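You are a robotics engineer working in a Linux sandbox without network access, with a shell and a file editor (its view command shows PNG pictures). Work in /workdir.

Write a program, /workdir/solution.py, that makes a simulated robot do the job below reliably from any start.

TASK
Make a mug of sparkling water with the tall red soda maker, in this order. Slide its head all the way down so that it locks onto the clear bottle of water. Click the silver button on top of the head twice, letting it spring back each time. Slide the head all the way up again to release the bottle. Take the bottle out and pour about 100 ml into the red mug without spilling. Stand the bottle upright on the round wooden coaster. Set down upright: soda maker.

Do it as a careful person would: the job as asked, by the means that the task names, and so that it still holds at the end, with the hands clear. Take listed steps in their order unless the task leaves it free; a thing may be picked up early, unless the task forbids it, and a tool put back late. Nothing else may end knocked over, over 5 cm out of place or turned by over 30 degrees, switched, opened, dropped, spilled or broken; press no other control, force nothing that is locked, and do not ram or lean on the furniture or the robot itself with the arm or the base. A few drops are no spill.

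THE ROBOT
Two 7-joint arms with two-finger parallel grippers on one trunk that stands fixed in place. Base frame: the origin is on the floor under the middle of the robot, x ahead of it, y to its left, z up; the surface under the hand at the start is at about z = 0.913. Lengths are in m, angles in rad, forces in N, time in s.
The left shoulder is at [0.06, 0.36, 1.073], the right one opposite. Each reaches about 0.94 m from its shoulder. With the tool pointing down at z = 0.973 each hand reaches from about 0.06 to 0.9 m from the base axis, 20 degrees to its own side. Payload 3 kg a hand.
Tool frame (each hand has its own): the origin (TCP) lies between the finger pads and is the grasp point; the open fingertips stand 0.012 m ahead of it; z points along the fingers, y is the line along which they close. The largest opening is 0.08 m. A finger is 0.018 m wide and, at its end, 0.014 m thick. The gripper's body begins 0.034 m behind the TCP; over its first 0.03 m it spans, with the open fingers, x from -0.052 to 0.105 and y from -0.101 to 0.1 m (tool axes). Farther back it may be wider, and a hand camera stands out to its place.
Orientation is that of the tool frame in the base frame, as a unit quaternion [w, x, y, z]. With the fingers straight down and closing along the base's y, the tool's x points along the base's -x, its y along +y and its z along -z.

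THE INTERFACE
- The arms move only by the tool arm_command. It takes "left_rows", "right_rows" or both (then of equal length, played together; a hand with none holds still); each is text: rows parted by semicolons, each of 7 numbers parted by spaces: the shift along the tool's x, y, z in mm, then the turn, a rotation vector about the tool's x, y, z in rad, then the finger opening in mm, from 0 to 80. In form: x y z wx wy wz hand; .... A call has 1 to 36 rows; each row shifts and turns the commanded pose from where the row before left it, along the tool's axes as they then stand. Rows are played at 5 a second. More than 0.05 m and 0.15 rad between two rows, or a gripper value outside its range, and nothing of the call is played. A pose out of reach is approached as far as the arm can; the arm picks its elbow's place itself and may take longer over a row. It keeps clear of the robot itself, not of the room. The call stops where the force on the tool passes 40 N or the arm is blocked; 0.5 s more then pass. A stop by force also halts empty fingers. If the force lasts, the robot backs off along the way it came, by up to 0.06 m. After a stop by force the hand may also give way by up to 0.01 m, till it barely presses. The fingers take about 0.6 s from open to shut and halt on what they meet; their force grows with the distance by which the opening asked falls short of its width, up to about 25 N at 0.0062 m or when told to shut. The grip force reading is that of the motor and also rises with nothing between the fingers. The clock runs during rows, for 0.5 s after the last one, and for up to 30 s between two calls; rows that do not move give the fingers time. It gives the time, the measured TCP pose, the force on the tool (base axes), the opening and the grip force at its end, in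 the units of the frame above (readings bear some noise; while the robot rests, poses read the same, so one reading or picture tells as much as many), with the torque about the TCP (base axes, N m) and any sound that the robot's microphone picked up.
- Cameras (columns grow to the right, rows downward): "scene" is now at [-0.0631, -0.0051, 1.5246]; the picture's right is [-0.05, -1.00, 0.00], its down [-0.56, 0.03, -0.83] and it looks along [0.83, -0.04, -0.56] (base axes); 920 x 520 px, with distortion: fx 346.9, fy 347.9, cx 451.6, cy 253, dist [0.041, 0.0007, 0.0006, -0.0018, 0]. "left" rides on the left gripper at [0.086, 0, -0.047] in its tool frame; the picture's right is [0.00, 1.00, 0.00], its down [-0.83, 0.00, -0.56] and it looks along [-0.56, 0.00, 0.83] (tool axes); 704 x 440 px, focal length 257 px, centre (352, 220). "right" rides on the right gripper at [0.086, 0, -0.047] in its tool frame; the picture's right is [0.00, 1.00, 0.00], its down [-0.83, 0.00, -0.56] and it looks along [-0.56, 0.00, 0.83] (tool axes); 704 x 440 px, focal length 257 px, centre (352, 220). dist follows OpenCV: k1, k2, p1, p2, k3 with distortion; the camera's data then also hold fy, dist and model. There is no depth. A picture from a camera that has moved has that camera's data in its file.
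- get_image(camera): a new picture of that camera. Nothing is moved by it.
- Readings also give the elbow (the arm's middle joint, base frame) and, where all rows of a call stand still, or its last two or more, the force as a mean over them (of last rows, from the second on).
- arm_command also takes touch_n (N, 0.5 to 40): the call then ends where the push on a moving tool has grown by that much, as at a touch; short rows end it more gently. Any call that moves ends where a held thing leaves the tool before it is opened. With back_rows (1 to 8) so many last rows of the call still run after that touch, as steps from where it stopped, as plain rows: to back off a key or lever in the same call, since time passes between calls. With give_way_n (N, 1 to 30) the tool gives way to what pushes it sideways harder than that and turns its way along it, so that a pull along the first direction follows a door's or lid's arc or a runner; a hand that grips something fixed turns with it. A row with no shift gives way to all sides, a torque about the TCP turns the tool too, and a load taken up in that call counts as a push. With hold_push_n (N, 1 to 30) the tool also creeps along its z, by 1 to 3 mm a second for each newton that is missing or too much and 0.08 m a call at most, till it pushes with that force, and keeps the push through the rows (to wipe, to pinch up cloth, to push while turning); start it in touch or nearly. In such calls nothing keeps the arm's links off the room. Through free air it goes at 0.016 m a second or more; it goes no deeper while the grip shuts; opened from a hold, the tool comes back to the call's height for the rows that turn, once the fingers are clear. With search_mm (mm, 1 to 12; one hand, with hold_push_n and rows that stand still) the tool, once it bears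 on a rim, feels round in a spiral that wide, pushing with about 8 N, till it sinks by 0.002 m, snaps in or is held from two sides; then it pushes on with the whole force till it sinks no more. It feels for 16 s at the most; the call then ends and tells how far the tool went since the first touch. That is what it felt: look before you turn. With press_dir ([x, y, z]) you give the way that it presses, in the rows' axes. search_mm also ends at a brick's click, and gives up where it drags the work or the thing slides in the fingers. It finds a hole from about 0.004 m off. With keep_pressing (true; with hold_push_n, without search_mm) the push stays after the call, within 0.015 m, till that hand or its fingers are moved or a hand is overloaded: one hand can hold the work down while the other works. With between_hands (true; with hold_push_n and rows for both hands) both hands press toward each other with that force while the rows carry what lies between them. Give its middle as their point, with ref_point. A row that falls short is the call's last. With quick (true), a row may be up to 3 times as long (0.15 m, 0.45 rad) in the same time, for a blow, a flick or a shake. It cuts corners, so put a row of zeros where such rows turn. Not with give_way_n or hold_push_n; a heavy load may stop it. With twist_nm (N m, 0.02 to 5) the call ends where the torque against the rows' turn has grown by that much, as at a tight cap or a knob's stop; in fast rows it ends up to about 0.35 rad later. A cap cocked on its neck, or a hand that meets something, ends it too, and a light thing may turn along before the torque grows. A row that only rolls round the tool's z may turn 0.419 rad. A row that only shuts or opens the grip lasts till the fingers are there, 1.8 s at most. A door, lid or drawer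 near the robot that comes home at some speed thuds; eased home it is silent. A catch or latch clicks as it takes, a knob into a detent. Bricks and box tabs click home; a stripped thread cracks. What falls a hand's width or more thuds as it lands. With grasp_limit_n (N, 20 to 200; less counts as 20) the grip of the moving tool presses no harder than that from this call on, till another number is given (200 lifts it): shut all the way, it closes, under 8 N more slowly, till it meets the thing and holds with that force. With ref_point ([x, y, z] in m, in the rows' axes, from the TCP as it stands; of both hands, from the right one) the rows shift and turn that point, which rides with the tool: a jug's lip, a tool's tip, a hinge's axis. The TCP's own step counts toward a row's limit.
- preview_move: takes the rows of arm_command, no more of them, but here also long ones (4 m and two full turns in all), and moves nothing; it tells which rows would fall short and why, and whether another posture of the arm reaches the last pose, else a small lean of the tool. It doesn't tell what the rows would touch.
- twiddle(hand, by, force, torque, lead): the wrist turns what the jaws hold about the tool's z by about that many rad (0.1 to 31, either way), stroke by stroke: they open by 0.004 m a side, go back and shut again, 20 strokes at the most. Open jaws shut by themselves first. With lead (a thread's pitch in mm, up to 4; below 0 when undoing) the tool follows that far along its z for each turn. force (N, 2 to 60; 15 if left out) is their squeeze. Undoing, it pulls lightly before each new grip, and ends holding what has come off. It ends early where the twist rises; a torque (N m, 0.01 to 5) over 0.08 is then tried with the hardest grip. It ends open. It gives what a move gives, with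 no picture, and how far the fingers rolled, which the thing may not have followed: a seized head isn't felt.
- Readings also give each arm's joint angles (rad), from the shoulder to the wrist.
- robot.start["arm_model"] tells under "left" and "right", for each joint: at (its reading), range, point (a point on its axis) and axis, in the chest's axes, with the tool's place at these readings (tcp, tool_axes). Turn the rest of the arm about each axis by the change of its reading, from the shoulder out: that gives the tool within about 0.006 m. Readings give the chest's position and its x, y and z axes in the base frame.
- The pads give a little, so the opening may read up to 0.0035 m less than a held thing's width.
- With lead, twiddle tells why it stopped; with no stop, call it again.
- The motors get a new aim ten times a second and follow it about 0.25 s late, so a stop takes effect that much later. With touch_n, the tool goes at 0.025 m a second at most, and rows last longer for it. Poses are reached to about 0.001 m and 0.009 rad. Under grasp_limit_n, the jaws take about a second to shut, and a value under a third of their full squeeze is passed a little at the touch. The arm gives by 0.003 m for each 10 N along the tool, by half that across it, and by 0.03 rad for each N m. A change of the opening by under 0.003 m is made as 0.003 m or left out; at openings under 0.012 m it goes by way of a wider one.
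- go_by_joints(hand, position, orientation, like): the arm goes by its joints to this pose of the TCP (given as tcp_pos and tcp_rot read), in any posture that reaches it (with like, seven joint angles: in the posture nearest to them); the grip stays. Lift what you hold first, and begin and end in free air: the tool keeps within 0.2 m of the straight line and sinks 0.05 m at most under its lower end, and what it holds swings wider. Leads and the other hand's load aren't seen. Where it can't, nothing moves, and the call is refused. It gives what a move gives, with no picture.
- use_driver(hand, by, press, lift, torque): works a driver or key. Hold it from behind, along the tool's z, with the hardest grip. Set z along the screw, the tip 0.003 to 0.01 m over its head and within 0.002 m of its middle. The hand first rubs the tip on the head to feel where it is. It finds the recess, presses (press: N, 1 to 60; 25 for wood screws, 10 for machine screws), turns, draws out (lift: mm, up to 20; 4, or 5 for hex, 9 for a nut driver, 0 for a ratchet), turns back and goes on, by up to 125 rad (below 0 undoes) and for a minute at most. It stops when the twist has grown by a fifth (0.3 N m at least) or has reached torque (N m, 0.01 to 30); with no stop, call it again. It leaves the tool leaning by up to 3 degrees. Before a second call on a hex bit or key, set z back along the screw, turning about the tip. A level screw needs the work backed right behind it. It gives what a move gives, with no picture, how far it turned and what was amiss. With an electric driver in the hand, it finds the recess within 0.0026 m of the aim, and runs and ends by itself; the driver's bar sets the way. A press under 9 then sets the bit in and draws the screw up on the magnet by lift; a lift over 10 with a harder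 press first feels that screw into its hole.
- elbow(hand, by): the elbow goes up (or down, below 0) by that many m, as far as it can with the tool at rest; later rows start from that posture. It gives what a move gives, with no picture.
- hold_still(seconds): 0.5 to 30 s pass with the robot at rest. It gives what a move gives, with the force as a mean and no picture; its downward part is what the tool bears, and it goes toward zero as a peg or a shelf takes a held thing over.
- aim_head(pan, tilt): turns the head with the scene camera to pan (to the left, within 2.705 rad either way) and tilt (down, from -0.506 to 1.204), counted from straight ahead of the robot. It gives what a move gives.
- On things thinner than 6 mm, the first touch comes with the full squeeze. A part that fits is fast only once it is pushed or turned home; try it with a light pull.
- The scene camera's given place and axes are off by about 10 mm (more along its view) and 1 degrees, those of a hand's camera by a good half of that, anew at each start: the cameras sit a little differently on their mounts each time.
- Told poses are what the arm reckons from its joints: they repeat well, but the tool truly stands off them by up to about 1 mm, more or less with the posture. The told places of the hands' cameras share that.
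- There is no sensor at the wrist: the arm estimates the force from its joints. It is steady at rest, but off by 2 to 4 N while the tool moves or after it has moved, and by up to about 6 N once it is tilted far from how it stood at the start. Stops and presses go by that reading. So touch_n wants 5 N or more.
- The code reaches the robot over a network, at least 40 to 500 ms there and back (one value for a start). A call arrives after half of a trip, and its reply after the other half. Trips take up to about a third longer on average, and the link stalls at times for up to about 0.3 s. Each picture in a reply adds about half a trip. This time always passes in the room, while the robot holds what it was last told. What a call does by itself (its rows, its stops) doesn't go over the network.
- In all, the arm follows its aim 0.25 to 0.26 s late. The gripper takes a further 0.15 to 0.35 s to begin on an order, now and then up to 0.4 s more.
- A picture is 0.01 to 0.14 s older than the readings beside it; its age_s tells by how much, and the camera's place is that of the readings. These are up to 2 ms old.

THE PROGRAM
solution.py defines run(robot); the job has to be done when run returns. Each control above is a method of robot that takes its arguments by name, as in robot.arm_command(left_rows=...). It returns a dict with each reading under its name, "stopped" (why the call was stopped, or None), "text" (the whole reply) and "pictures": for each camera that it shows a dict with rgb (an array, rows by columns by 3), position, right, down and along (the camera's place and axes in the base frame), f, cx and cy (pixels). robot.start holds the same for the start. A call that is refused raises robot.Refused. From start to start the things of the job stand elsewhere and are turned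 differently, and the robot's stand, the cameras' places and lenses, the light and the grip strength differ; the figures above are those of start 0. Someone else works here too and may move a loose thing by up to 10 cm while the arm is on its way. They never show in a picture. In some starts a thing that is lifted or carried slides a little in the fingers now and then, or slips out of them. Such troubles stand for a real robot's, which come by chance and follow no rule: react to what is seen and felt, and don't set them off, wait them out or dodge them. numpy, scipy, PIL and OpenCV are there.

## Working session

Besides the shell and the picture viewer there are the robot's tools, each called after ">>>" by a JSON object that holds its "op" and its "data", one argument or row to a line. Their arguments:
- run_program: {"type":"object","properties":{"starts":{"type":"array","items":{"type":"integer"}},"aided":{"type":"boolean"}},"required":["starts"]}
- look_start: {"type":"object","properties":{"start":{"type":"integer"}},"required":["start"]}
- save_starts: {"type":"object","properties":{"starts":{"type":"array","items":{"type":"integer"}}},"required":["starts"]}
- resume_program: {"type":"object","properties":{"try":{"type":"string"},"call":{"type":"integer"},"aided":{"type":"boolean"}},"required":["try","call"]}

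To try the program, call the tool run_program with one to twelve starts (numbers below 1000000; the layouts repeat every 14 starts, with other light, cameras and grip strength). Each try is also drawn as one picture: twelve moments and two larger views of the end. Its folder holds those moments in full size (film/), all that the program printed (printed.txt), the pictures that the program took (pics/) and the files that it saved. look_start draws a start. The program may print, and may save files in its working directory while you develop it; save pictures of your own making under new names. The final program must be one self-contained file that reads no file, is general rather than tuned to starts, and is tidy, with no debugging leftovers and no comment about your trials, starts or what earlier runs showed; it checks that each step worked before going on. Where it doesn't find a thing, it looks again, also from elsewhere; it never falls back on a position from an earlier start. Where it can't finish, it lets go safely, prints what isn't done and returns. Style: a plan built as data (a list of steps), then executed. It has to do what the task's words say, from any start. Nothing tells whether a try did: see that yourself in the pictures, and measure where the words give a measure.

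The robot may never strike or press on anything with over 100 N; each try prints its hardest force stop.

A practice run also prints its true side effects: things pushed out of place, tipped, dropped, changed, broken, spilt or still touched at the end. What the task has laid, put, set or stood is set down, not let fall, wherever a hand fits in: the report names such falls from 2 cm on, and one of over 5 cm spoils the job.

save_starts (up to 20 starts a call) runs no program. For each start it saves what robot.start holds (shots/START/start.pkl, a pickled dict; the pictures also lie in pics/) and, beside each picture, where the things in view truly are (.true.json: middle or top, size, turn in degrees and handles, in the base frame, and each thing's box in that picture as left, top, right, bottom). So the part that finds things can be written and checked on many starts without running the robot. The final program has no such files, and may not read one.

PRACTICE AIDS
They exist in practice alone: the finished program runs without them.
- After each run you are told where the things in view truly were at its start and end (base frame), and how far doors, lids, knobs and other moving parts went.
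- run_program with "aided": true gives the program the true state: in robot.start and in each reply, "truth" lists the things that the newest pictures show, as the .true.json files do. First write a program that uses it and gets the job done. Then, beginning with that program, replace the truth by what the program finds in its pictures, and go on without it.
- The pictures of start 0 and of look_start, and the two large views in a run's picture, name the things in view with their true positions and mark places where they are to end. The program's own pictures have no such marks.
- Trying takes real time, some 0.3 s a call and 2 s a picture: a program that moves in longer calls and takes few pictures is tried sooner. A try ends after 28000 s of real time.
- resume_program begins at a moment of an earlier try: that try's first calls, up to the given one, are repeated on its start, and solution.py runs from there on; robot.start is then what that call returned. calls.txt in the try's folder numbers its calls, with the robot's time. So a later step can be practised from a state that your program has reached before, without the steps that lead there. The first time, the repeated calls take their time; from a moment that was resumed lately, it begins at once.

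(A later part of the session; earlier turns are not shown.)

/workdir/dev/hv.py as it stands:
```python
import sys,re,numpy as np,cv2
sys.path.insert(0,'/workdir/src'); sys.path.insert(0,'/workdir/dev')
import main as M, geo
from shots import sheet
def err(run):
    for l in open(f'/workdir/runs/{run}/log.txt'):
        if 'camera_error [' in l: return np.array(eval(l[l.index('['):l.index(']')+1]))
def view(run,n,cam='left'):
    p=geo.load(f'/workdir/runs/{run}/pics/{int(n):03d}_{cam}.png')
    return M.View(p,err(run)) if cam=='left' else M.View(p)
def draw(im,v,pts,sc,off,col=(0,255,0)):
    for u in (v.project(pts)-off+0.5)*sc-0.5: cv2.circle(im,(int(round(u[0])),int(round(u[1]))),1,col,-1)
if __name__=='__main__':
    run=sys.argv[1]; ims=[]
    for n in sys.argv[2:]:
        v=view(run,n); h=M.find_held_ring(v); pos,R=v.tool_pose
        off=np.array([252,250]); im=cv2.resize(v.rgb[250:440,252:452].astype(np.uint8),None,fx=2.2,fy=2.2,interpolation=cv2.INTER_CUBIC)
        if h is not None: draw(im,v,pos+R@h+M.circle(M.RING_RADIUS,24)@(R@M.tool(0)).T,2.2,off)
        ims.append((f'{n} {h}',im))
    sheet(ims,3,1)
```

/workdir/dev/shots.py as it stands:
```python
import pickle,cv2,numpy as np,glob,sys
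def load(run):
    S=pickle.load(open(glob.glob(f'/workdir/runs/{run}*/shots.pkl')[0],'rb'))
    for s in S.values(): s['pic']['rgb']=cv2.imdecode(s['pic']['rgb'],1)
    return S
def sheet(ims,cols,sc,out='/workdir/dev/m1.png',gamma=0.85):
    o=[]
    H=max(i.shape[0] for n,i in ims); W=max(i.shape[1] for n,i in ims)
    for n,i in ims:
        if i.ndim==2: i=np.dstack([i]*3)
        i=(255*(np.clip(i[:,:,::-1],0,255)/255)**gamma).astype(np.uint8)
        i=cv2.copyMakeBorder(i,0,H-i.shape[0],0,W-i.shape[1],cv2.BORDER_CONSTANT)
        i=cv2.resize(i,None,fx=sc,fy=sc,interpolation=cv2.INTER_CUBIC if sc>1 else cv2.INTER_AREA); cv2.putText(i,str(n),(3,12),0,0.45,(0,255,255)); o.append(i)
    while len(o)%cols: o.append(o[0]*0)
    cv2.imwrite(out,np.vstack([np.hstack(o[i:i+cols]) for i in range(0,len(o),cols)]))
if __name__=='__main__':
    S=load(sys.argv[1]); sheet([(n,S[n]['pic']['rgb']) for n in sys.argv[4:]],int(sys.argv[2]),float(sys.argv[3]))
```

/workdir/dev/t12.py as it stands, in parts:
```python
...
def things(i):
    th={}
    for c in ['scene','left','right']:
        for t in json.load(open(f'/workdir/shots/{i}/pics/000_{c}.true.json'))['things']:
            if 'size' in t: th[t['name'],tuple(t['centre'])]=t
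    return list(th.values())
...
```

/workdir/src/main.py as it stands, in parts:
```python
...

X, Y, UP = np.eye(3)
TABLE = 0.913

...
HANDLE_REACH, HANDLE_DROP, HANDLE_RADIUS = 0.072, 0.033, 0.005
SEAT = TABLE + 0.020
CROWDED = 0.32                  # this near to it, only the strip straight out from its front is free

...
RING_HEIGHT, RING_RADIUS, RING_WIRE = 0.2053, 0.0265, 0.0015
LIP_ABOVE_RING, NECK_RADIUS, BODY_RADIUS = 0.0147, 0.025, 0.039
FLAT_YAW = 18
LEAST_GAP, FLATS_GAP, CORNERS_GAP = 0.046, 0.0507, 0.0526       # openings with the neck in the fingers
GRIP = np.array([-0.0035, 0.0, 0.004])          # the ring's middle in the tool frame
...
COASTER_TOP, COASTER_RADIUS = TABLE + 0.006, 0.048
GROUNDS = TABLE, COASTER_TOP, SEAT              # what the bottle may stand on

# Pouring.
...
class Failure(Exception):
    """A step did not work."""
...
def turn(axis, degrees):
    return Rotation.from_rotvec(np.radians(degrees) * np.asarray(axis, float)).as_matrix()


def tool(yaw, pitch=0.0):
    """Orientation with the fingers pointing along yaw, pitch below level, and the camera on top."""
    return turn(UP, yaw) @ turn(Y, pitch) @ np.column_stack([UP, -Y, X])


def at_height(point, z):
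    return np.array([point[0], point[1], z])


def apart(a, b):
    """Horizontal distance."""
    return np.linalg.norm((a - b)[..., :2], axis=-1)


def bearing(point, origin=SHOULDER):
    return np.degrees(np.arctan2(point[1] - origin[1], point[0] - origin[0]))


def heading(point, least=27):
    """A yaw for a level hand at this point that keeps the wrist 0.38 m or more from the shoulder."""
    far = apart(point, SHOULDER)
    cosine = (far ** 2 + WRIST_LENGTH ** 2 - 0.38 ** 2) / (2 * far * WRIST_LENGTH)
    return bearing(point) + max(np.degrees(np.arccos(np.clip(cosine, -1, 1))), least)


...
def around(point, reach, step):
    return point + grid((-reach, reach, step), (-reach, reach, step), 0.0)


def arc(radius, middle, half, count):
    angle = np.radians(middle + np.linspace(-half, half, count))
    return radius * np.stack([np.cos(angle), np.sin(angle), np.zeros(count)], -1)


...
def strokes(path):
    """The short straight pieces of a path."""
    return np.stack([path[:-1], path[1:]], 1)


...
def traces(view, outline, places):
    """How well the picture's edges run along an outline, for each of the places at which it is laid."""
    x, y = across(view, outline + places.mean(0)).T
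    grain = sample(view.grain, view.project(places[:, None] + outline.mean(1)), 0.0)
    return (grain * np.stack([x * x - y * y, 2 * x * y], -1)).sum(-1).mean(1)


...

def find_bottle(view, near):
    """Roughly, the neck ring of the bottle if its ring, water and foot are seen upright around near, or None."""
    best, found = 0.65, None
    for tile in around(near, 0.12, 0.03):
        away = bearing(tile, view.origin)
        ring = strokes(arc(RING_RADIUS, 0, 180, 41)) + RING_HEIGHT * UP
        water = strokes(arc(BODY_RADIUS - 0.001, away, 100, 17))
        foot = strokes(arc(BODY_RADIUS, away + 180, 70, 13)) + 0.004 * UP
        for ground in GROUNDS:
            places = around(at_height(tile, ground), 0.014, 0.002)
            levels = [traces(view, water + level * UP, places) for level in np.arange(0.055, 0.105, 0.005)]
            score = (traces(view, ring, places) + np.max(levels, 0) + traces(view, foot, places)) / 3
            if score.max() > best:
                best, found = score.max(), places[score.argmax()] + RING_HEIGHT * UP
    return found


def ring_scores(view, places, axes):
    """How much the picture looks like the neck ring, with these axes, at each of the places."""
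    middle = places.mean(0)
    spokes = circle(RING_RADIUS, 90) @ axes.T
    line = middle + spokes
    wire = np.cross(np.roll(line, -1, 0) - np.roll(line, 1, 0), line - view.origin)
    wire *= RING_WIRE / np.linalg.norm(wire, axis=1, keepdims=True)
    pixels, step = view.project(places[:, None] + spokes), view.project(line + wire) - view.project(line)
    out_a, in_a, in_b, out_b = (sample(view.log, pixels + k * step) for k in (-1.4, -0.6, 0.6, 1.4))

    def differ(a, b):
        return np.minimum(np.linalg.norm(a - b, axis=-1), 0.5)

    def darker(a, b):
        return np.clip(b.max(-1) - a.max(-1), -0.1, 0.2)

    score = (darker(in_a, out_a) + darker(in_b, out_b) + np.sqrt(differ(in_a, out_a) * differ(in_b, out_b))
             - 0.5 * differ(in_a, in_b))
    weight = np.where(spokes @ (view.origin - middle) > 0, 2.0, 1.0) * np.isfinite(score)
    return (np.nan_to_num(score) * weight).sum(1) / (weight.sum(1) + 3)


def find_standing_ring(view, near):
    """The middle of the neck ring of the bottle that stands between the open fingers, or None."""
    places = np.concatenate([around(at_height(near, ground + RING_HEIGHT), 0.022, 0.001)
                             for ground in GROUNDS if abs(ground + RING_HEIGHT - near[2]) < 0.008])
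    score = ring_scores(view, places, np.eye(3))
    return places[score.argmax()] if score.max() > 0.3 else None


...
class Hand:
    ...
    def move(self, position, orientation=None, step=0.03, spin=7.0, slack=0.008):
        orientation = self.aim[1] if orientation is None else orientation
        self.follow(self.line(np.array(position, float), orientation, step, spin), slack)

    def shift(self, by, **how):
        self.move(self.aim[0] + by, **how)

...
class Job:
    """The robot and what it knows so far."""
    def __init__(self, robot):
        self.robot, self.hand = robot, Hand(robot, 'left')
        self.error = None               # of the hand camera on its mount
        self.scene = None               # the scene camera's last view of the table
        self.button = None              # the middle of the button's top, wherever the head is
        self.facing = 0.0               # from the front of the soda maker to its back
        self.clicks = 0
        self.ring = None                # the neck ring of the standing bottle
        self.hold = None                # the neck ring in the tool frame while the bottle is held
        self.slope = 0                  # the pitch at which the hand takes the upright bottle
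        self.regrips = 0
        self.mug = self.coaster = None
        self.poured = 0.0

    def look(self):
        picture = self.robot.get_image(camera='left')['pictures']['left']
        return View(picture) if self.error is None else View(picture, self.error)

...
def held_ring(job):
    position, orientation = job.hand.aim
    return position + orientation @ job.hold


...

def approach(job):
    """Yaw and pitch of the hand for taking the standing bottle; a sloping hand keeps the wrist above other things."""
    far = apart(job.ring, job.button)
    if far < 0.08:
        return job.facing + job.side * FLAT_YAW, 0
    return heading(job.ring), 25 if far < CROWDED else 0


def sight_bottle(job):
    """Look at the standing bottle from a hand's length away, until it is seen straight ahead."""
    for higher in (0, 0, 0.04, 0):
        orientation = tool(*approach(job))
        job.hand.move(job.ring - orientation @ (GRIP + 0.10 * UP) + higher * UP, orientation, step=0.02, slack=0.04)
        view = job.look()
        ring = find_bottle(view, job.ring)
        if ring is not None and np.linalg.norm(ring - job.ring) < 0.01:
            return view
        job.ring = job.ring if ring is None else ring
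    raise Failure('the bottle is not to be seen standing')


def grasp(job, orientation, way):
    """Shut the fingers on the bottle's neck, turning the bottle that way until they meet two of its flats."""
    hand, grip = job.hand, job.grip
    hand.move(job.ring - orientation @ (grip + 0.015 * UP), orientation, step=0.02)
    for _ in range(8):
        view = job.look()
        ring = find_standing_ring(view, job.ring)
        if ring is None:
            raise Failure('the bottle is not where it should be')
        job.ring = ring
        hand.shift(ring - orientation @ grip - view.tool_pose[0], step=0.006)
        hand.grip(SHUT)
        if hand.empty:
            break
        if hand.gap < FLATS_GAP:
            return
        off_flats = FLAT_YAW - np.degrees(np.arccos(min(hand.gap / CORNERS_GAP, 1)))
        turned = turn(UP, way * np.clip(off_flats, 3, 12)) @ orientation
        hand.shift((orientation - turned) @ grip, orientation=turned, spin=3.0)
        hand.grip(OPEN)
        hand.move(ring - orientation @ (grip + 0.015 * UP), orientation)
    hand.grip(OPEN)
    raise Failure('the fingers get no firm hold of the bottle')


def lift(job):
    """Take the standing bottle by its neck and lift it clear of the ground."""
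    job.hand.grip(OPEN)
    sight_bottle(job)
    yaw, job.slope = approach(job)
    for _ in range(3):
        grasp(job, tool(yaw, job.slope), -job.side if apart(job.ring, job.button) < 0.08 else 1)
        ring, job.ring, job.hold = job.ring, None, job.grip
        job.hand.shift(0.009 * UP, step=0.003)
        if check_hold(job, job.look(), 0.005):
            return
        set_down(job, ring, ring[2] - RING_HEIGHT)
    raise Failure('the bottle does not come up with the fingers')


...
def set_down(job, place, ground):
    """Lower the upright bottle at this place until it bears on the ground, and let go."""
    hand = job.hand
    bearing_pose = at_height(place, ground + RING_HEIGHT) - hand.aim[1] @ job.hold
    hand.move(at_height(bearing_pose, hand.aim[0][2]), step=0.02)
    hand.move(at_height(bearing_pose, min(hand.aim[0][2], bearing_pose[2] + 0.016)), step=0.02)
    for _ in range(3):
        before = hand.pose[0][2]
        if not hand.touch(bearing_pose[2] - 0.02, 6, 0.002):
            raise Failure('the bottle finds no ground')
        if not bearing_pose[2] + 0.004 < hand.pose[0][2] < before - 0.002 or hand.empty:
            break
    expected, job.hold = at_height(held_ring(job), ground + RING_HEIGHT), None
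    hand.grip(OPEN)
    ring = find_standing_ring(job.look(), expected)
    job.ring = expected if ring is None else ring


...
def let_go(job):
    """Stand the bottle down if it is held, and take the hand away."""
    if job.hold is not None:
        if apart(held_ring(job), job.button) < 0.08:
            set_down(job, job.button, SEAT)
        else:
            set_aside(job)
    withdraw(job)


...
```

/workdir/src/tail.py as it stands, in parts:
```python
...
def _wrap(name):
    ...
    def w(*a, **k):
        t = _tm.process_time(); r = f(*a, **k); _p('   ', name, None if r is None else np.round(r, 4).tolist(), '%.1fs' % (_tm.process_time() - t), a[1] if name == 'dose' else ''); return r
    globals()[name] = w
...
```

>>> {"op": "run_program", "data": {
  "starts": [15,26,18,22,14,16],
  "aided": true
}}

```text
start 15: the program ran to its end; ended at 256 s after 173 calls; force stops 0; side effects: none; picture: runs/030_start15/film.png
truly, at the start (base frame, m): soda maker head middle [0.786, -0.07, 1.266], slid to 0.0 (shut 0.0, open 0.083); soda maker button middle [0.78, -0.07, 1.297], slid to -0.0 (shut 0.0, open 0.004); soda maker bottle middle [0.78, -0.07, 1.043], turned -90.0 degrees; mug middle [0.295, -0.211, 0.961], turned -58.0 degrees; coaster middle [0.412, 0.222, 0.916], turned 157.0 degrees
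truly, at the end (base frame, m): soda maker head middle [0.786, -0.07, 1.266], slid to 0.0 (shut 0.0, open 0.083); soda maker button middle [0.78, -0.07, 1.297], slid to -0.0 (shut 0.0, open 0.004); soda maker bottle middle [0.409, 0.219, 1.029], turned -22.0 degrees; mug middle [0.295, -0.211, 0.961], turned -58.0 degrees; coaster middle [0.412, 0.222, 0.916], turned 157.0 degrees; citrus press lever middle [0.822, 0.16, 1.316], turned to -75.0 degrees (shut -75.0, open 0.0)
truly, parts that move: soda maker head slides from 0 (shut) to 83 (open) mm: 0 at the start, 0 to 83 on the way, 0 at the end; soda maker button slides from 0 (shut) to 4 (open) mm: -0 at the start, -0 to 3.6 on the way, -0 at the end; citrus press lever turns from -75 (shut) to 0 (open) degrees: -75 at the start, -75 to -75 on the way, -75 at the end; coffee mill crank turns from 0 (shut) to 360 (open) degrees: -0 at the start, -0 to -0 on the way, -0 at the end; waffle iron switch turns from 0 (shut) to 38 (open) degrees: 0 at the start, 0 to 0 on the way, 0 at the end
Trouble with "take the bottle out": the arm was stopped: test drop at 0.11.
Trouble with "take the bottle out": the bottle is not to be seen standing.
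The mug holds about 101 ml.
Done.

start 26: the program ran to its end; ended at 270 s after 164 calls; force stops 0; side effects: none; picture: runs/030_start26/film.png
truly, at the start (base frame, m): soda maker head middle [0.786, -0.17, 1.266], slid to 0.0 (shut 0.0, open 0.083); soda maker button middle [0.78, -0.17, 1.297], slid to -0.0 (shut 0.0, open 0.004); soda maker bottle middle [0.78, -0.17, 1.043], turned -90.0 degrees; mug middle [0.418, -0.091, 0.961], turned 0.0 degrees; coaster middle [0.368, 0.04, 0.916], turned 3.0 degrees; batter jug middle [0.541, 0.443, 0.973], turned -120.0 degrees; waffle iron lid middle [0.768, 0.36, 0.995], turned to -0.0 degrees (shut 0.0, open 100.0); waffle iron switch middle [0.634, 0.339, 0.935], turned to 0.0 degrees (shut 0.0, open 38.0); citrus press lever middle [0.822, 0.06, 1.316], turned to -75.0 degrees (shut -75.0, open 0.0); lemon half middle [0.54, 0.25, 0.931], turned -90.0 degrees; water filter tap middle [0.774, 0.63, 1.094], turned to -0.0 degrees (shut 0.0, open 38.0); waffle iron middle [0.772, 0.36, 0.945], turned -90.0 degrees; water glass middle [0.57, 0.6, 0.963], turned -90.0 degrees; orange half middle [0.56, 0.16, 0.931], turned -90.0 degrees; filter tank middle [0.883, 0.63, 1.158], turned -90.0 degrees
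truly, at the end (base frame, m): soda maker head middle [0.786, -0.17, 1.266], slid to 0.0001 (shut 0.0, open 0.083); soda maker button middle [0.78, -0.17, 1.297], slid to -0.0 (shut 0.0, open 0.004); soda maker bottle middle [0.372, 0.042, 1.029], turned -56.0 degrees; mug middle [0.418, -0.091, 0.961], turned 0.0 degrees; coaster middle [0.368, 0.04, 0.916], turned 3.0 degrees; batter jug middle [0.541, 0.443, 0.973], turned -120.0 degrees; citrus press lever middle [0.822, 0.06, 1.316], turned to -75.0 degrees (shut -75.0, open 0.0)
truly, parts that move: soda maker head slides from 0 (shut) to 83 (open) mm: 0 at the start, 0 to 83 on the way, 0.1 at the end; soda maker button slides from 0 (shut) to 4 (open) mm: -0 at the start, -0 to 4 on the way, -0 at the end; waffle iron lid turns from 0 (shut) to 100 (open) degrees: -0 at the start, -0 to -0 on the way, -0 at the end; waffle iron switch turns from 0 (shut) to 38 (open) degrees: 0 at the start, 0 to 0 on the way, 0 at the end; citrus press lever turns from -75 (shut) to 0 (open) degrees: -75 at the start, -75 to -75 on the way, -75 at the end; water filter tap turns from 0 (shut) to 38 (open) degrees: -0 at the start, -0 to -0 on the way, -0 at the end; coffee mill crank turns from 0 (shut) to 360 (open) degrees: -0 at the start, -0 to -0 on the way, -0 at the end
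Trouble with "pour about 100 ml into the mug": the arm was stopped: test drop at 0.16.
The mug holds about 96 ml.
Done.

start 18: the program ran to its end; ended at 227 s after 149 calls; force stops 0; side effects: none; picture: runs/030_start18/film.png
truly, at the start (base frame, m): soda maker head middle [0.836, -0.02, 1.266], slid to 0.0 (shut 0.0, open 0.083); soda maker button middle [0.83, -0.02, 1.297], slid to -0.0 (shut 0.0, open 0.004); soda maker bottle middle [0.83, -0.02, 1.043], turned -90.0 degrees; mug middle [0.34, -0.337, 0.961], turned -67.0 degrees; coaster middle [0.363, 0.103, 0.916], turned -95.0 degrees
truly, at the end (base frame, m): soda maker head middle [0.836, -0.02, 1.266], slid to 0.0002 (shut 0.0, open 0.083); soda maker button middle [0.83, -0.02, 1.297], slid to -0.0 (shut 0.0, open 0.004); soda maker bottle middle [0.362, 0.103, 1.029], turned -82.0 degrees; mug middle [0.34, -0.337, 0.961], turned -67.0 degrees; coaster middle [0.363, 0.103, 0.916], turned -95.0 degrees; citrus press lever middle [0.872, 0.21, 1.316], turned to -75.0 degrees (shut -75.0, open 0.0)
truly, parts that move: soda maker head slides from 0 (shut) to 83 (open) mm: 0 at the start, 0 to 83 on the way, 0.2 at the end; soda maker button slides from 0 (shut) to 4 (open) mm: -0 at the start, -0 to 3.7 on the way, -0 at the end; citrus press lever turns from -75 (shut) to 0 (open) degrees: -75 at the start, -75 to -75 on the way, -75 at the end; coffee mill crank turns from 0 (shut) to 360 (open) degrees: -0 at the start, -0 to -0 on the way, -0 at the end
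Trouble with "pour about 100 ml into the mug": the arm was stopped: test drop at 0.4.
Trouble with "pour about 100 ml into the mug": the arm was stopped: stopped in row 1 (left hand): the held thing left the tool; the commanded pose is now the measured one.
The mug holds about 99 ml.
Done.

start 22: the program ran to its end; ended at 159 s after 122 calls; force stops 0; side effects: none; picture: runs/030_start22/film.png
truly, at the start (base frame, m): soda maker head middle [0.786, 0.03, 1.266], slid to 0.0 (shut 0.0, open 0.083); soda maker button middle [0.78, 0.03, 1.297], slid to -0.0 (shut 0.0, open 0.004); soda maker bottle middle [0.78, 0.03, 1.043], turned -90.0 degrees; mug middle [0.261, -0.131, 0.961], turned -75.0 degrees; coaster middle [0.301, 0.347, 0.916], turned 151.0 degrees; coffee mill hopper middle [0.81, -0.22, 1.171], turned -90.0 degrees; coffee mill crank middle [0.81, -0.348, 1.038], turned to -0.0 degrees (shut 0.0, open 360.0); coffee bean jar middle [0.62, -0.46, 0.973], turned -90.0 degrees; grounds cup middle [0.57, -0.25, 0.938], turned -90.0 degrees; teaspoon middle [0.558, -0.37, 0.918], turned -82.0 degrees; ground coffee glass middle [0.76, -0.43, 0.951], turned -90.0 degrees; mug middle [0.529, -0.593, 0.961], turned -130.0 degrees; water pitcher middle [0.564, -0.087, 0.998], turned -110.0 degrees; coffee mill middle [0.83, -0.227, 1.029], turned -90.0 degrees
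truly, at the end (base frame, m): soda maker head middle [0.786, 0.03, 1.266], slid to 0.0001 (shut 0.0, open 0.083); soda maker button middle [0.78, 0.03, 1.297], slid to -0.0 (shut 0.0, open 0.004); soda maker bottle middle [0.65, 0.031, 1.029], turned -89.0 degrees; mug middle [0.261, -0.131, 0.961], turned -75.0 degrees; coaster middle [0.301, 0.347, 0.916], turned 151.0 degrees; citrus press lever middle [0.822, 0.26, 1.316], turned to -75.0 degrees (shut -75.0, open 0.0); water pitcher middle [0.564, -0.087, 0.998], turned -110.0 degrees; coffee mill hopper middle [0.81, -0.22, 1.171], turned -90.0 degrees; press glass middle [0.56, 0.16, 0.956], turned -90.0 degrees; soda maker middle [0.83, 0.03, 1.113], turned -90.0 degrees; gas cylinder middle [0.904, 0.03, 1.088], turned -90.0 degrees
truly, parts that move: soda maker head slides from 0 (shut) to 83 (open) mm: 0 at the start, 0 to 83 on the way, 0.1 at the end; soda maker button slides from 0 (shut) to 4 (open) mm: -0 at the start, -0 to 3.6 on the way, -0 at the end; coffee mill crank turns from 0 (shut) to 360 (open) degrees: -0 at the start, -0 to -0 on the way, -0 at the end; citrus press lever turns from -75 (shut) to 0 (open) degrees: -75 at the start, -75 to -75 on the way, -75 at the end
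Trouble with "take the bottle out": the arm was stopped: test drop at 0.085.
Trouble with "take the bottle out": the bottle is not to be seen standing.
Trouble with "take the bottle out": the bottle is not to be seen standing.
Trouble with "take the bottle out": the bottle is not to be seen standing.
Not done: take the bottle out; pour about 100 ml into the mug; stand the bottle on the coaster; take the hand away and see that the soda maker stands upright.

start 14: the program ran to its end; ended at 197 s after 137 calls; force stops 0; side effects: none; picture: runs/030_start14/film.png
truly, at the start (base frame, m): soda maker head middle [0.786, -0.17, 1.266], slid to 0.0 (shut 0.0, open 0.083); soda maker button middle [0.78, -0.17, 1.297], slid to -0.0 (shut 0.0, open 0.004); soda maker bottle middle [0.78, -0.17, 1.043], turned -90.0 degrees; mug middle [0.342, -0.189, 0.961], turned -87.0 degrees; coaster middle [0.415, 0.179, 0.916], turned -32.0 degrees; batter jug middle [0.54, 0.444, 0.973], turned -120.0 degrees; waffle iron lid middle [0.768, 0.36, 0.995], turned to -0.0 degrees (shut 0.0, open 100.0); waffle iron switch middle [0.634, 0.339, 0.935], turned to 0.0 degrees (shut 0.0, open 38.0); citrus press lever middle [0.822, 0.06, 1.316], turned to -75.0 degrees (shut -75.0, open 0.0); lemon half middle [0.54, 0.25, 0.931], turned -90.0 degrees; water filter tap middle [0.774, 0.63, 1.094], turned to -0.0 degrees (shut 0.0, open 38.0); waffle iron middle [0.771, 0.36, 0.945], turned -90.0 degrees; water glass middle [0.57, 0.6, 0.963], turned -90.0 degrees; orange half middle [0.56, 0.16, 0.931], turned -90.0 degrees; filter tank middle [0.883, 0.63, 1.158], turned -90.0 degrees
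truly, at the end (base frame, m): soda maker head middle [0.786, -0.17, 1.266], slid to 0.0001 (shut 0.0, open 0.083); soda maker button middle [0.78, -0.17, 1.297], slid to -0.0 (shut 0.0, open 0.004); soda maker bottle middle [0.415, 0.176, 1.029], turned -68.0 degrees; mug middle [0.342, -0.189, 0.961], turned -87.0 degrees; coaster middle [0.415, 0.179, 0.916], turned -32.0 degrees; batter jug middle [0.54, 0.444, 0.973], turned -120.0 degrees; citrus press lever middle [0.822, 0.06, 1.316], turned to -75.0 degrees (shut -75.0, open 0.0)
truly, parts that move: soda maker head slides from 0 (shut) to 83 (open) mm: 0 at the start, 0 to 83 on the way, 0.1 at the end; soda maker button slides from 0 (shut) to 4 (open) mm: -0 at the start, -0 to 4 on the way, -0 at the end; waffle iron lid turns from 0 (shut) to 100 (open) degrees: -0 at the start, -0 to -0 on the way, -0 at the end; waffle iron switch turns from 0 (shut) to 38 (open) degrees: 0 at the start, 0 to 0 on the way, 0 at the end; citrus press lever turns from -75 (shut) to 0 (open) degrees: -75 at the start, -75 to -75 on the way, -75 at the end; water filter tap turns from 0 (shut) to 38 (open) degrees: -0 at the start, -0 to -0 on the way, -0 at the end; coffee mill crank turns from 0 (shut) to 360 (open) degrees: -0 at the start, -0 to -0 on the way, -0 at the end
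Trouble with "take the bottle out": the arm was stopped: test drop at 0.07.
Trouble with "pour about 100 ml into the mug": the arm was stopped: stopped in row 10 (left hand): the held thing left the tool; the commanded pose is now the measured one.
The mug holds about 103 ml.
Done.

start 16: the program ran to its end; ended at 245 s after 153 calls; force stops 0; side effects: none; picture: runs/030_start16/film.png
truly, at the start (base frame, m): soda maker head middle [0.786, 0.03, 1.266], slid to 0.0 (shut 0.0, open 0.083); soda maker button middle [0.78, 0.03, 1.297], slid to -0.0 (shut 0.0, open 0.004); soda maker bottle middle [0.78, 0.03, 1.043], turned -90.0 degrees; mug middle [0.246, -0.196, 0.961], turned -107.0 degrees; coaster middle [0.433, 0.327, 0.916], turned -115.0 degrees
truly, at the end (base frame, m): soda maker head middle [0.786, 0.03, 1.266], slid to 0.0 (shut 0.0, open 0.083); soda maker button middle [0.78, 0.03, 1.297], slid to -0.0 (shut 0.0, open 0.004); soda maker bottle middle [0.434, 0.325, 1.029], turned -4.0 degrees; mug middle [0.246, -0.196, 0.961], turned -107.0 degrees; coaster middle [0.433, 0.327, 0.916], turned -115.0 degrees; citrus press lever middle [0.822, 0.26, 1.316], turned to -75.0 degrees (shut -75.0, open 0.0)
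truly, parts that move: soda maker head slides from 0 (shut) to 83 (open) mm: 0 at the start, 0 to 83 on the way, 0 at the end; soda maker button slides from 0 (shut) to 4 (open) mm: -0 at the start, -0 to 3.7 on the way, -0 at the end; citrus press lever turns from -75 (shut) to 0 (open) degrees: -75 at the start, -75 to -75 on the way, -75 at the end; coffee mill crank turns from 0 (shut) to 360 (open) degrees: -0 at the start, -0 to -0 on the way, -0 at the end; waffle iron switch turns from 0 (shut) to 38 (open) degrees: 0 at the start, 0 to 0 on the way, 0 at the end; waffle iron lid turns from 0 (shut) to 100 (open) degrees: -0 at the start, -0 to -0 on the way, -0 at the end
Trouble with "pour about 100 ml into the mug": the arm was stopped: test drop at 0.27.
The mug holds about 101 ml.
Done.
```

```bash
cd /workdir/runs; f(){ sed -n '/TEST DROP/,$p' $1/log.txt | cut -c1-140 | sed 's/take_bottle>pick_up>//; s/pour>pick_up>//; s/>_dplay//' ; }; echo 15; f 030_start15 | grep -E "TEST|find_bottle|sight_bottle|grasp>grip.*0\.0[45]|find_standing" | head -32; echo 22; f 030_start22 | grep -E "TEST|find_bottle|sight_bottle" | head -8;  echo 18; f 030_start18 | grep -E "TEST|stopped|find_bottle|grasp>grip.*0\.0[45]|carry" | head -22; echo 14;  f 030_start14 | grep -E "TEST|stopped|find_bottle|grasp>grip.*0\.0[45]|carry" | head -22; ls 030_start22/pics | grep left.png | tail -14 | tr '\n' ' '; grep -l leant 030*/printed.txt
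```

```text
15
TEST DROP 1 0.11 [ 0.64  -0.07   1.151] 0.0
111.3 lift>sight_bottle [0.5514, -0.0537, 1.1852] F [-1.0, 0.0, 2.0] 0.0799 0.0 
    find_bottle [0.6609, -0.067, 1.1383] 1.6s 
114.0 lift>sight_bottle [0.5688, -0.0528, 1.1855] F [-1.0, -0.0, 0.0] 0.0799 0.1 
    find_bottle [0.6629, -0.067, 1.1243] 1.5s 
116.9 lift>sight_bottle [0.5716, -0.0532, 1.2113] F [-1.0, -1.0, -0.0] 0.0799 0.0 
    find_bottle [0.6609, -0.067, 1.1383] 1.4s 
119.7 lift>sight_bottle [0.5699, -0.0534, 1.1852] F [-1.0, -1.0, 2.0] 0.0799 0.1 
    find_bottle [0.6629, -0.069, 1.1243] 1.2s 
136.8 lift>sight_bottle [0.5714, -0.0549, 1.1714] F [0.0, -0.0, 1.0] 0.0799 0.1 
    find_bottle [0.6629, -0.067, 1.1243] 1.1s 
    find_standing_ring [0.6659, -0.068, 1.1183] 0.2s 
143.6 lift>grasp>grip [0.666, -0.0681, 1.1259] F [-3.0, -0.0, 1.0] 0.0514 43.2 
    find_standing_ring [0.6649, -0.068, 1.1183] 0.2s 
150.7 lift>grasp>grip [0.6655, -0.0676, 1.1265] F [-1.0, 0.0, 0.0] 0.0504 42.7 
    find_standing_ring [0.4202, -0.0495, 1.1183] 0.2s 
168.7 lift>sight_bottle [0.3214, -0.0155, 1.1228] F [-0.0, -1.0, -1.0] 0.0799 0.1 
    find_bottle [0.4202, -0.0495, 1.1183] 1.4s 
    find_standing_ring [0.4212, -0.0505, 1.1183] 0.2s 
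175.5 lift>grasp>grip [0.4178, -0.0487, 1.1219] F [-3.0, 1.0, 0.0] 0.0504 42.6 
    find_standing_ring [0.4096, 0.2191, 1.1243] 0.2s 
247.0 stand_on_coaster>sight_bottle [0.3468, 0.1361, 1.1277] F [1.0, 1.0, -3.0] 0.0797 0.1 
    find_bottle [0.4096, 0.2191, 1.1243] 1.5s 
22
TEST DROP 8 0.085 [0.64  0.029 1.151] 0.0
99.6 lift>sight_bottle [0.5523, 0.0345, 1.1854] F [-3.0, -2.0, 4.0] 0.08 0.1 
    find_bottle None 1.3s 
101.8 lift>sight_bottle [0.5526, 0.0348, 1.1853] F [-3.0, -2.0, 3.0] 0.08 0.0 
    find_bottle None 1.5s 
104.6 lift>sight_bottle [0.5527, 0.0347, 1.2253] F [-1.0, -4.0, 4.0] 0.08 0.2 
    find_bottle None 1.5s 
107.5 lift>sight_bottle [0.5527, 0.035, 1.1856] F [-4.0, -4.0, 4.0] 0.08 0.1 
18
TEST DROP 4 0.4 [ 0.394 -0.145  1.15 ] 0.0
    find_bottle [0.4278, -0.1032, 1.1183] 1.6s 
    find_bottle [0.4278, -0.1032, 1.1183] 1.5s 
126.7 lift>grasp>grip [0.4251, -0.1014, 1.122] F [-3.0, -2.0, -3.0] 0.0494 22.6 
131.8 pour>carry_low>rise [0.4255, -0.1012, 1.1508] F [-3.0, -2.0, -3.0] 0.0367 0.1 ['stopped in row 1 (left hand): the held thing le
132.3 notice_slip [0.4254, -0.1012, 1.1505] F [-3.0, -2.0, -3.0] 0.0 17.2 ['stopped in row 1 (left hand): the held thing left the too
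    find_bottle [0.417, -0.1009, 1.1183] 1.6s 
    find_bottle [0.419, -0.1009, 1.1183] 1.5s 
146.6 lift>grasp>grip [0.4159, -0.0981, 1.1216] F [-2.0, -2.0, -4.0] 0.0496 22.9 
151.0 pour>carry_low>rise [0.4168, -0.0981, 1.1517] F [-2.0, -1.0, -8.0] 0.0496 22.6 
152.9 pour>carry_low [0.3596, -0.188, 1.1517] F [-3.0, -2.0, -7.0] 0.0496 22.6 
155.0 pour>carry_high>rise [0.3602, -0.1878, 1.2615] F [-2.0, -1.0, -8.0] 0.0496 23.2 
156.1 pour>carry_high [0.345, -0.2152, 1.262] F [-4.0, -1.0, -8.0] 0.0496 22.9 
201.0 stand_on_coaster>carry_high>rise [0.3589, -0.2022, 1.2623] F [-3.0, -1.0, -7.0] 0.0496 23.1 
203.7 stand_on_coaster>carry_high [0.3454, 0.0852, 1.262] F [-3.0, -2.0, -6.0] 0.0494 22.9 
204.6 stand_on_coaster>carry_high [0.346, 0.0855, 1.2486] F [-3.0, -1.0, -5.0] 0.0494 23.0 
213.1 stand_on_coaster>set_down>touch [0.3571, 0.1006, 1.1314] F [-2.0, -2.0, -4.0] 0.0494 22.5 ['stopped in row 10 (left hand): the 
    find_bottle [0.3637, 0.1024, 1.1243] 1.7s 
14
TEST DROP 0 0.07 [ 0.657 -0.169  1.152] 0.0498
87.6 pour>carry_low>rise [0.6418, -0.1707, 1.1515] F [-0.0, -1.0, -2.0] 0.0498 23.1 
90.0 pour>carry_low [0.479, -0.1708, 1.151] F [1.0, -3.0, -3.0] 0.0498 22.8 
93.4 pour>carry_high>rise [0.4787, -0.1715, 1.3276] F [1.0, -0.0, -7.0] 0.0498 22.3 
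95.1 pour>carry_high [0.3431, -0.0699, 1.3274] F [2.0, -1.0, -8.0] 0.0498 23.0 
96.5 pour>carry_high [0.3433, -0.0695, 1.2617] F [1.0, 0.0, -6.0] 0.0498 22.8 
99.0 pour>fill_mug [0.3033, -0.0934, 1.2463] F [1.0, -0.0, 1.0] 0.0366 0.1 ['heard: thud', 'stopped in row 10 (left hand): the held t
    find_bottle [0.3663, 0.0079, 1.1183] 1.3s 
    find_bottle [0.3663, 0.0079, 1.1183] 1.7s 
118.0 lift>grasp>grip [0.3602, 0.0105, 1.1225] F [-0.0, -2.0, -5.0] 0.0513 23.3 
124.1 lift>grasp>grip [0.3592, 0.011, 1.122] F [1.0, 0.0, -4.0] 0.0501 23.5 
128.0 pour>carry_low>rise [0.3596, 0.0113, 1.1505] F [0.0, 1.0, -8.0] 0.0501 22.5 
129.2 pour>carry_low [0.3482, -0.0403, 1.1503] F [1.0, 0.0, -8.0] 0.0501 23.0 
131.1 pour>carry_high>rise [0.3482, -0.0405, 1.2619] F [-1.0, 1.0, -9.0] 0.0501 23.2 
132.4 pour>carry_high [0.3417, -0.0681, 1.2613] F [-0.0, 1.0, -7.0] 0.0501 22.6 
174.7 stand_on_coaster>carry_high>rise [0.3562, -0.0516, 1.2614] F [0.0, -2.0, -9.0] 0.0495 21.8 
177.3 stand_on_coaster>carry_high [0.3941, 0.1558, 1.2609] F [1.0, 0.0, -8.0] 0.0495 21.5 
178.1 stand_on_coaster>carry_high [0.3951, 0.1553, 1.247] F [2.0, 1.0, -5.0] 0.0495 21.0 
186.0 stand_on_coaster>set_down>touch [0.4143, 0.1763, 1.1298] F [1.0, 2.0, -7.0] 0.0495 21.2 ['stopped in row 10 (left hand): the fo
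    find_bottle [0.4133, 0.1769, 1.1243] 1.3s 
095_left.png 098_left.png 101_left.png 104_left.png 113_left.png 116_left.png 118_left.png 120_left.png 124_left.png 126_left.png 136_left.png 138_left.png 141_left.png 143_left.png 
```

```bash
cd /workdir/runs; f(){ sed -n '/TEST DROP/,$p' $1/log.txt | cut -c1-150 | sed 's/take_bottle>pick_up>//; s/pour>pick_up>//; s/>_dplay//' ; }; f 030_start14 | head -22; echo; f 030_start18 | sed -n '12,20p'; grep -n "get_image" 030_start14/calls.txt | sed -n '12,20p' | cut -c1-80; cd ..; python - <<'E'
import sys; sys.path.insert(0,'/workdir/dev')
from hv import *
ims=[(n,view('030_start22',n).rgb.astype(np.uint8)) for n in (95,101)]
sheet(ims,2,0.9,out='/workdir/dev/m2.png',gamma=0.7)
E
```

```text
TEST DROP 0 0.07 [ 0.657 -0.169  1.152] 0.0498
85.4 take_bottle [0.6418, -0.1707, 1.1515] F [-0.0, -1.0, -2.0] 0.0498 22.9 
87.6 pour>carry_low>rise [0.6418, -0.1707, 1.1515] F [-0.0, -1.0, -2.0] 0.0498 23.1 
90.0 pour>carry_low [0.479, -0.1708, 1.151] F [1.0, -3.0, -3.0] 0.0498 22.8 
    find_held_ring [-0.0035, 0.0, 0.004] 0.2s 
93.4 pour>carry_high>rise [0.4787, -0.1715, 1.3276] F [1.0, -0.0, -7.0] 0.0498 22.3 
95.1 pour>carry_high [0.3431, -0.0699, 1.3274] F [2.0, -1.0, -8.0] 0.0498 23.0 
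96.5 pour>carry_high [0.3433, -0.0695, 1.2617] F [1.0, 0.0, -6.0] 0.0498 22.8 
    find_held_ring [-0.0035, 0.0, 0.004] 0.2s 
99.0 pour>fill_mug [0.3033, -0.0934, 1.2463] F [1.0, -0.0, 1.0] 0.0366 0.1 ['heard: thud', 'stopped in row 10 (left hand): the held thing left 
100.2 pour [0.336, -0.1214, 1.2199] F [-0.0, 2.0, 1.0] 0.0 18.1 
103.2 pour [0.343, -0.0686, 1.2613] F [-0.0, -2.0, -2.0] 0.0 17.6 
104.8 notice_slip [0.3429, -0.0688, 1.2612] F [-0.0, -2.0, -2.0] 0.0 18.2 
106.1 lift>grip [0.3429, -0.0688, 1.2612] F [-0.0, -2.0, -2.0] 0.0798 0.2 
108.3 lift>sight_bottle [0.2466, -0.0394, 1.1413] F [1.0, -1.0, -1.0] 0.0798 0.1 
    find_bottle [0.3663, 0.0079, 1.1183] 1.3s 
111.2 lift>sight_bottle [0.2626, 0.0009, 1.1213] F [0.0, -1.0, -3.0] 0.0798 0.1 
    find_bottle [0.3663, 0.0079, 1.1183] 1.7s 
114.5 lift>grasp [0.3481, 0.0062, 1.1217] F [0.0, 1.0, -4.0] 0.0798 0.0 
    find_standing_ring [0.3643, 0.0099, 1.1183] 0.2s 
116.0 lift>grasp [0.36, 0.01, 1.1222] F [0.0, 0.0, -4.0] 0.0798 0.1 
118.0 lift>grasp>grip [0.3602, 0.0105, 1.1225] F [-0.0, -2.0, -5.0] 0.0513 23.3 

127.9 lift [0.4248, -0.1007, 1.1306] F [-3.0, -0.0, -8.0] 0.0494 22.9 
    find_held_ring [-0.0035, 0.0, 0.004] 0.2s 
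131.8 pour>carry_low>rise [0.4255, -0.1012, 1.1508] F [-3.0, -2.0, -3.0] 0.0367 0.1 ['stopped in row 1 (left hand): the held thing left the too
132.3 notice_slip [0.4254, -0.1012, 1.1505] F [-3.0, -2.0, -3.0] 0.0 17.2 ['stopped in row 1 (left hand): the held thing left the tool; the com
134.8 lift>grip [0.4254, -0.1011, 1.1514] F [-3.0, -2.0, -2.0] 0.08 0.1 
136.6 lift>sight_bottle [0.334, -0.0587, 1.1429] F [-3.0, -2.0, -3.0] 0.08 0.0 
    find_bottle [0.417, -0.1009, 1.1183] 1.6s 
139.6 lift>sight_bottle [0.3226, -0.0558, 1.1228] F [-2.0, -1.0, -2.0] 0.08 0.0 
    find_bottle [0.419, -0.1009, 1.1183] 1.5s 
53:53 75.3 s get_image
57:57 79.5 s get_image
62:62 86.5 s get_image
65:65 90.0 s get_image
69:69 96.5 s get_image
76:76 108.4 s get_image
78:78 111.2 s get_image
80:80 114.6 s get_image
86:86 121.0 s get_image
```

View /workdir/dev/m2.png

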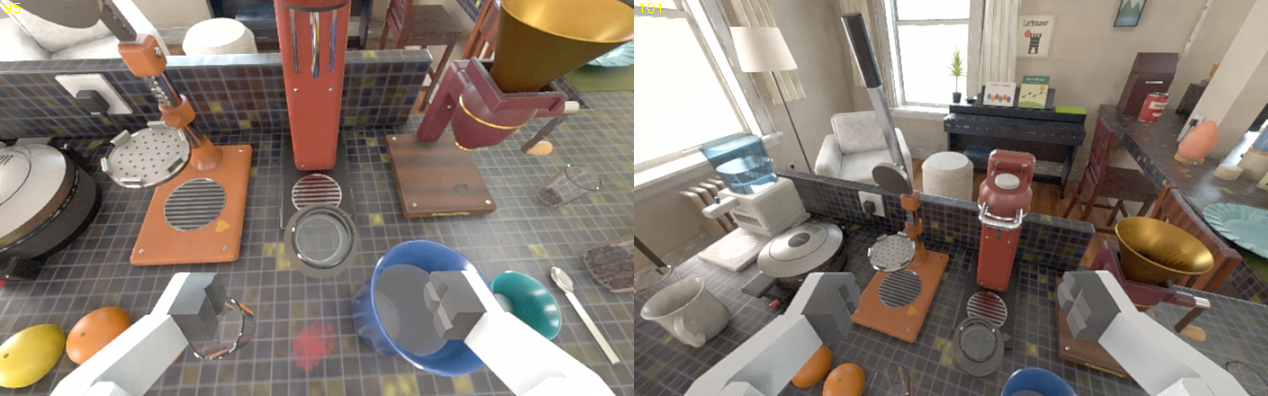

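```bash
cd /workdir; cp src/main.py dev/main_v4.py; python - <<'E'
p='/workdir/src/main.py'; s=open(p).read()
def rep(a,b,n=1):
    global s
    assert s.count(a)==n,(a,s.count(a)); s=s.replace(a,b)
rep("""SEAT = TABLE + 0.020
""","""SEAT, BASE_REACH = TABLE + 0.020, 0.064          # the top and the front edge of its base
""")
a=s.index("def find_bottle("); b=s.index("def ring_scores(")
s=s[:a]+'''def find_bottle(view, stances):
    """Roughly, the neck ring and the axes of the bottle, from its ring, water and foot, or None.

    A stance is a place for the bottle's foot and the axes that the bottle has there.
    """
    best, found = 0.65, None
    for place, axes in stances:
        away, places = bearing(place, view.origin), around(place, 0.014, 0.002)
        ring = (strokes(arc(RING_RADIUS, 0, 180, 41)) + RING_HEIGHT * UP) @ axes.T
        foot = (strokes(arc(BODY_RADIUS, away + 180, 70, 13)) + 0.004 * UP) @ axes.T
        water = strokes(arc(BODY_RADIUS - 0.001, away, 100, 17))
        levels = [traces(view, water + level * axes @ UP, places) for level in np.arange(0.055, 0.105, 0.005)]
        score = (traces(view, ring, places) + np.max(levels, 0) + traces(view, foot, places)) / 3
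        if score.max() > best:
            best, found = score.max(), (places[score.argmax()] + RING_HEIGHT * axes @ UP, axes)
    return found


'''+s[b:]
rep('''def find_standing_ring(view, near):
    """The middle of the neck ring of the bottle that stands between the open fingers, or None."""
    places = np.concatenate([around(at_height(near, ground + RING_HEIGHT), 0.022, 0.001)
                             for ground in GROUNDS if abs(ground + RING_HEIGHT - near[2]) < 0.008])
    score = ring_scores(view, places, np.eye(3))
''','''def find_standing_ring(view, near, axes):
    """The middle of the neck ring of the bottle that stands between the open fingers, or None."""
    places = np.concatenate([around(at_height(near, ground + RING_HEIGHT), 0.022, 0.001)
                             for ground in (TABLE, COASTER_TOP, SEAT) if abs(ground + RING_HEIGHT - near[2]) < 0.008])
    score = ring_scores(view, places, axes)
''')
rep("GROUNDS = TABLE, COASTER_TOP, SEAT              # what the bottle may stand on\n","")
rep("""        self.ring = None                # the neck ring of the standing bottle
""","""        self.ring = None                # the neck ring of the standing bottle
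        self.lean = UPRIGHT             # the axes of the standing bottle
""")
rep("X, Y, UP = np.eye(3)\n","X, Y, UP = UPRIGHT = np.eye(3)\n")
a=s.index("def sight_bottle("); b=s.index("def grasp(")
s=s[:a]+'''def stances(job):
    """The ways in which the bottle may stand around where it is expected, or lean on the edge of the base."""
    for place in around(job.ring, 0.12, 0.03):
        for ground in [SEAT] if on_base(job, place) else [TABLE, COASTER_TOP]:
            yield at_height(place, ground), UPRIGHT
    for lean in np.arange(17, 26, 2):
        sine, cosine = np.sin(np.radians(lean)), np.cos(np.radians(lean))
        foot = job.by_button(BASE_REACH + ((SEAT - TABLE) / sine - BODY_RADIUS) * cosine, 0)
        yield at_height(foot, TABLE + BODY_RADIUS * sine), turn(turn(UP, job.facing) @ Y, -lean)


def sight_bottle(job):
    """Look at the standing bottle from a hand's length away, until it is seen straight ahead."""
    for higher in (0, 0, 0.04, 0):
        orientation, expected = tool(*approach(job)), job.ring
        job.hand.move(expected - orientation @ (GRIP + 0.10 * UP) + higher * UP, orientation, step=0.02, slack=0.04)
        view = job.look()
        found = find_bottle(view, stances(job))
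        if found is not None:
            job.ring, job.lean = found
            if apart(job.ring, expected) < 0.012:
                return view
    raise Failure('the bottle is not to be seen standing')


'''+s[b:]
rep('''def approach(job):
    """Yaw and pitch of the hand for taking the standing bottle; a sloping hand keeps the wrist above other things."""
    far = apart(job.ring, job.button)
    if far < 0.08:
        return job.facing + job.side * FLAT_YAW, 0
    return heading(job.ring), 25 if far < CROWDED else 0
''','''def on_base(job, place):
    return apart(place, job.button) < BASE_REACH + 0.015


def approach(job):
    """Yaw and pitch of the hand for taking the standing bottle; a sloping hand keeps the wrist above other things."""
    far = apart(job.ring, job.button)
    yaw = job.facing + job.side * FLAT_YAW if far < 0.2 else heading(job.ring)
    return yaw, 0 if on_base(job, job.ring) or far > CROWDED else SLOPE
''')
rep("FLAT_YAW = 18\n","FLAT_YAW, SLOPE = 18, 28\n")
rep("ring = find_standing_ring(view, job.ring)","ring = find_standing_ring(view, job.ring, job.lean)")
rep("turned = turn(UP, way *","turned = turn(job.lean @ UP, way *")
rep("ring = find_standing_ring(job.look(), expected)","ring = find_standing_ring(job.look(), expected, UPRIGHT)")
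rep("""        grasp(job, tool(yaw, job.slope), -job.side if apart(job.ring, job.button) < 0.08 else 1)
        ring, job.ring, job.hold = job.ring, None, job.grip
        job.hand.shift(0.009 * UP, step=0.003)
""","""        grasp(job, job.lean @ tool(yaw, job.slope), -job.side if on_base(job, job.ring) else 1)
        ring, job.ring, job.hold = job.ring, None, job.grip
        job.hand.shift(0.009 * UP, step=0.003)
        if job.lean is not UPRIGHT:
            job.lean = UPRIGHT
            job.hand.shift(0.012 * UP, orientation=tool(yaw, job.slope), spin=3.0)
""")
rep("if apart(held_ring(job), job.button) < 0.08:","if on_base(job, held_ring(job)):")
open(p,'w').write(s)
p='/workdir/src/tail.py'; s=open(p).read()
rep("None if r is None else np.round(r, 4).tolist()","None if r is None else (np.round(r[0], 4).tolist(), round(np.degrees(np.arccos(r[1][2, 2])))) if name == 'find_bottle' else np.round(r, 4).tolist()")
open(p,'w').write(s)
E
cat > dev/l1.py <<'E'
import sys,glob,re; sys.path.insert(0,'/workdir/dev')
from hv import *
class J:
    facing=0.0
    by_button=M.Job.by_button
def scores(v,job):
    out=[]
    for place,axes in M.stances(job):
        away, places = M.bearing(place, v.origin), M.around(place, 0.014, 0.002)
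        ring = (M.strokes(M.arc(M.RING_RADIUS, 0, 180, 41)) + M.RING_HEIGHT * M.UP) @ axes.T
        foot = (M.strokes(M.arc(M.BODY_RADIUS, away + 180, 70, 13)) + 0.004 * M.UP) @ axes.T
        water = M.strokes(M.arc(M.BODY_RADIUS - 0.001, away, 100, 17))
        lv=np.max([M.traces(v, water + level * axes @ M.UP, places) for level in np.arange(0.055, 0.105, 0.005)],0)
        a,c=M.traces(v,ring,places),M.traces(v,foot,places); s=(a+lv+c)/3; i=s.argmax()
        out.append((round(float(s[i]),2),round(np.degrees(np.arccos(axes[2,2]))),np.round(places[i]+M.RING_HEIGHT*axes@M.UP,3).tolist(),np.round([a[i],lv[i],c[i]],2).tolist()))
    up=max(o for o in out if o[1]==0); le=max(o for o in out if o[1]>0)
    return up,le
if __name__=='__main__':
  for run,ax in (('030_start22',(0.78,0.03)),('030_start15',(0.78,-0.07)),('030_start26',(0.78,-0.17))):
    for f in sorted(glob.glob(f'/workdir/runs/{run}/pics/*_left.png')):
        n=int(f.split('/')[-1][:3]); 
        if n==0: continue
        v=view(run,n); pos,R=v.tool_pose
        if not (-R[2,2]>0.38 and pos[2]<1.24 and pos[2]>1.16 and M.apart(pos,np.array([*ax,0]))<0.4) or n>125: continue
        job=J(); job.button=np.array([*ax,M.BUTTON_TOP]); job.ring=pos+R@(0.1*M.UP)
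        print(run,n,*scores(v,job))
E
python dev/l1.py
```

```text
030_start22 90 (0.6, 0, [0.687, 0.028, 1.124], [0.16, 0.87, 0.76]) (0.81, 21, [0.619, 0.03, 1.119], [0.88, 0.83, 0.7])
030_start22 93 (0.6, 0, [0.687, 0.028, 1.124], [0.19, 0.86, 0.75]) (0.81, 21, [0.619, 0.03, 1.119], [0.91, 0.82, 0.71])
030_start22 95 (0.62, 0, [0.678, 0.027, 1.118], [0.2, 0.87, 0.78]) (0.86, 21, [0.621, 0.028, 1.119], [0.86, 0.87, 0.85])
030_start22 98 (0.6, 0, [0.688, 0.028, 1.124], [0.22, 0.84, 0.74]) (0.82, 21, [0.619, 0.03, 1.119], [0.89, 0.84, 0.74])
030_start22 113 (0.58, 0, [0.689, 0.025, 1.138], [0.15, 0.88, 0.72]) (0.82, 21, [0.619, 0.03, 1.119], [0.89, 0.83, 0.73])
030_start22 116 (0.58, 0, [0.689, 0.023, 1.138], [0.15, 0.87, 0.73]) (0.83, 21, [0.619, 0.03, 1.119], [0.9, 0.85, 0.75])
030_start22 118 (0.6, 0, [0.677, 0.028, 1.124], [0.16, 0.86, 0.78]) (0.84, 21, [0.621, 0.028, 1.119], [0.85, 0.86, 0.82])
030_start22 120 (0.58, 0, [0.689, 0.024, 1.138], [0.17, 0.86, 0.71]) (0.83, 21, [0.619, 0.03, 1.119], [0.89, 0.83, 0.76])
030_start15 91 (0.8, 0, [0.662, -0.068, 1.124], [0.6, 0.84, 0.95]) (0.67, 17, [0.626, -0.068, 1.121], [0.41, 0.81, 0.78])
030_start15 94 (0.76, 0, [0.662, -0.068, 1.124], [0.64, 0.7, 0.94]) (0.61, 17, [0.622, -0.068, 1.121], [0.45, 0.63, 0.75])
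030_start15 96 (0.73, 0, [0.665, -0.068, 1.124], [0.57, 0.67, 0.93]) (0.6, 17, [0.624, -0.066, 1.121], [0.53, 0.55, 0.73])
030_start15 98 (0.76, 0, [0.663, -0.068, 1.124], [0.62, 0.71, 0.95]) (0.62, 17, [0.626, -0.064, 1.121], [0.62, 0.54, 0.71])
030_start15 114 (0.78, 0, [0.663, -0.068, 1.124], [0.6, 0.79, 0.94]) (0.63, 17, [0.622, -0.068, 1.121], [0.45, 0.7, 0.75])
030_start26 96 (0.77, 0, [0.612, -0.17, 1.118], [0.58, 0.79, 0.94]) (0.33, 23, [0.619, -0.168, 1.117], [0.45, 0.34, 0.2])
030_start26 99 (0.77, 0, [0.612, -0.17, 1.118], [0.59, 0.78, 0.93]) (0.26, 23, [0.617, -0.17, 1.117], [0.56, 0.27, -0.04])
```

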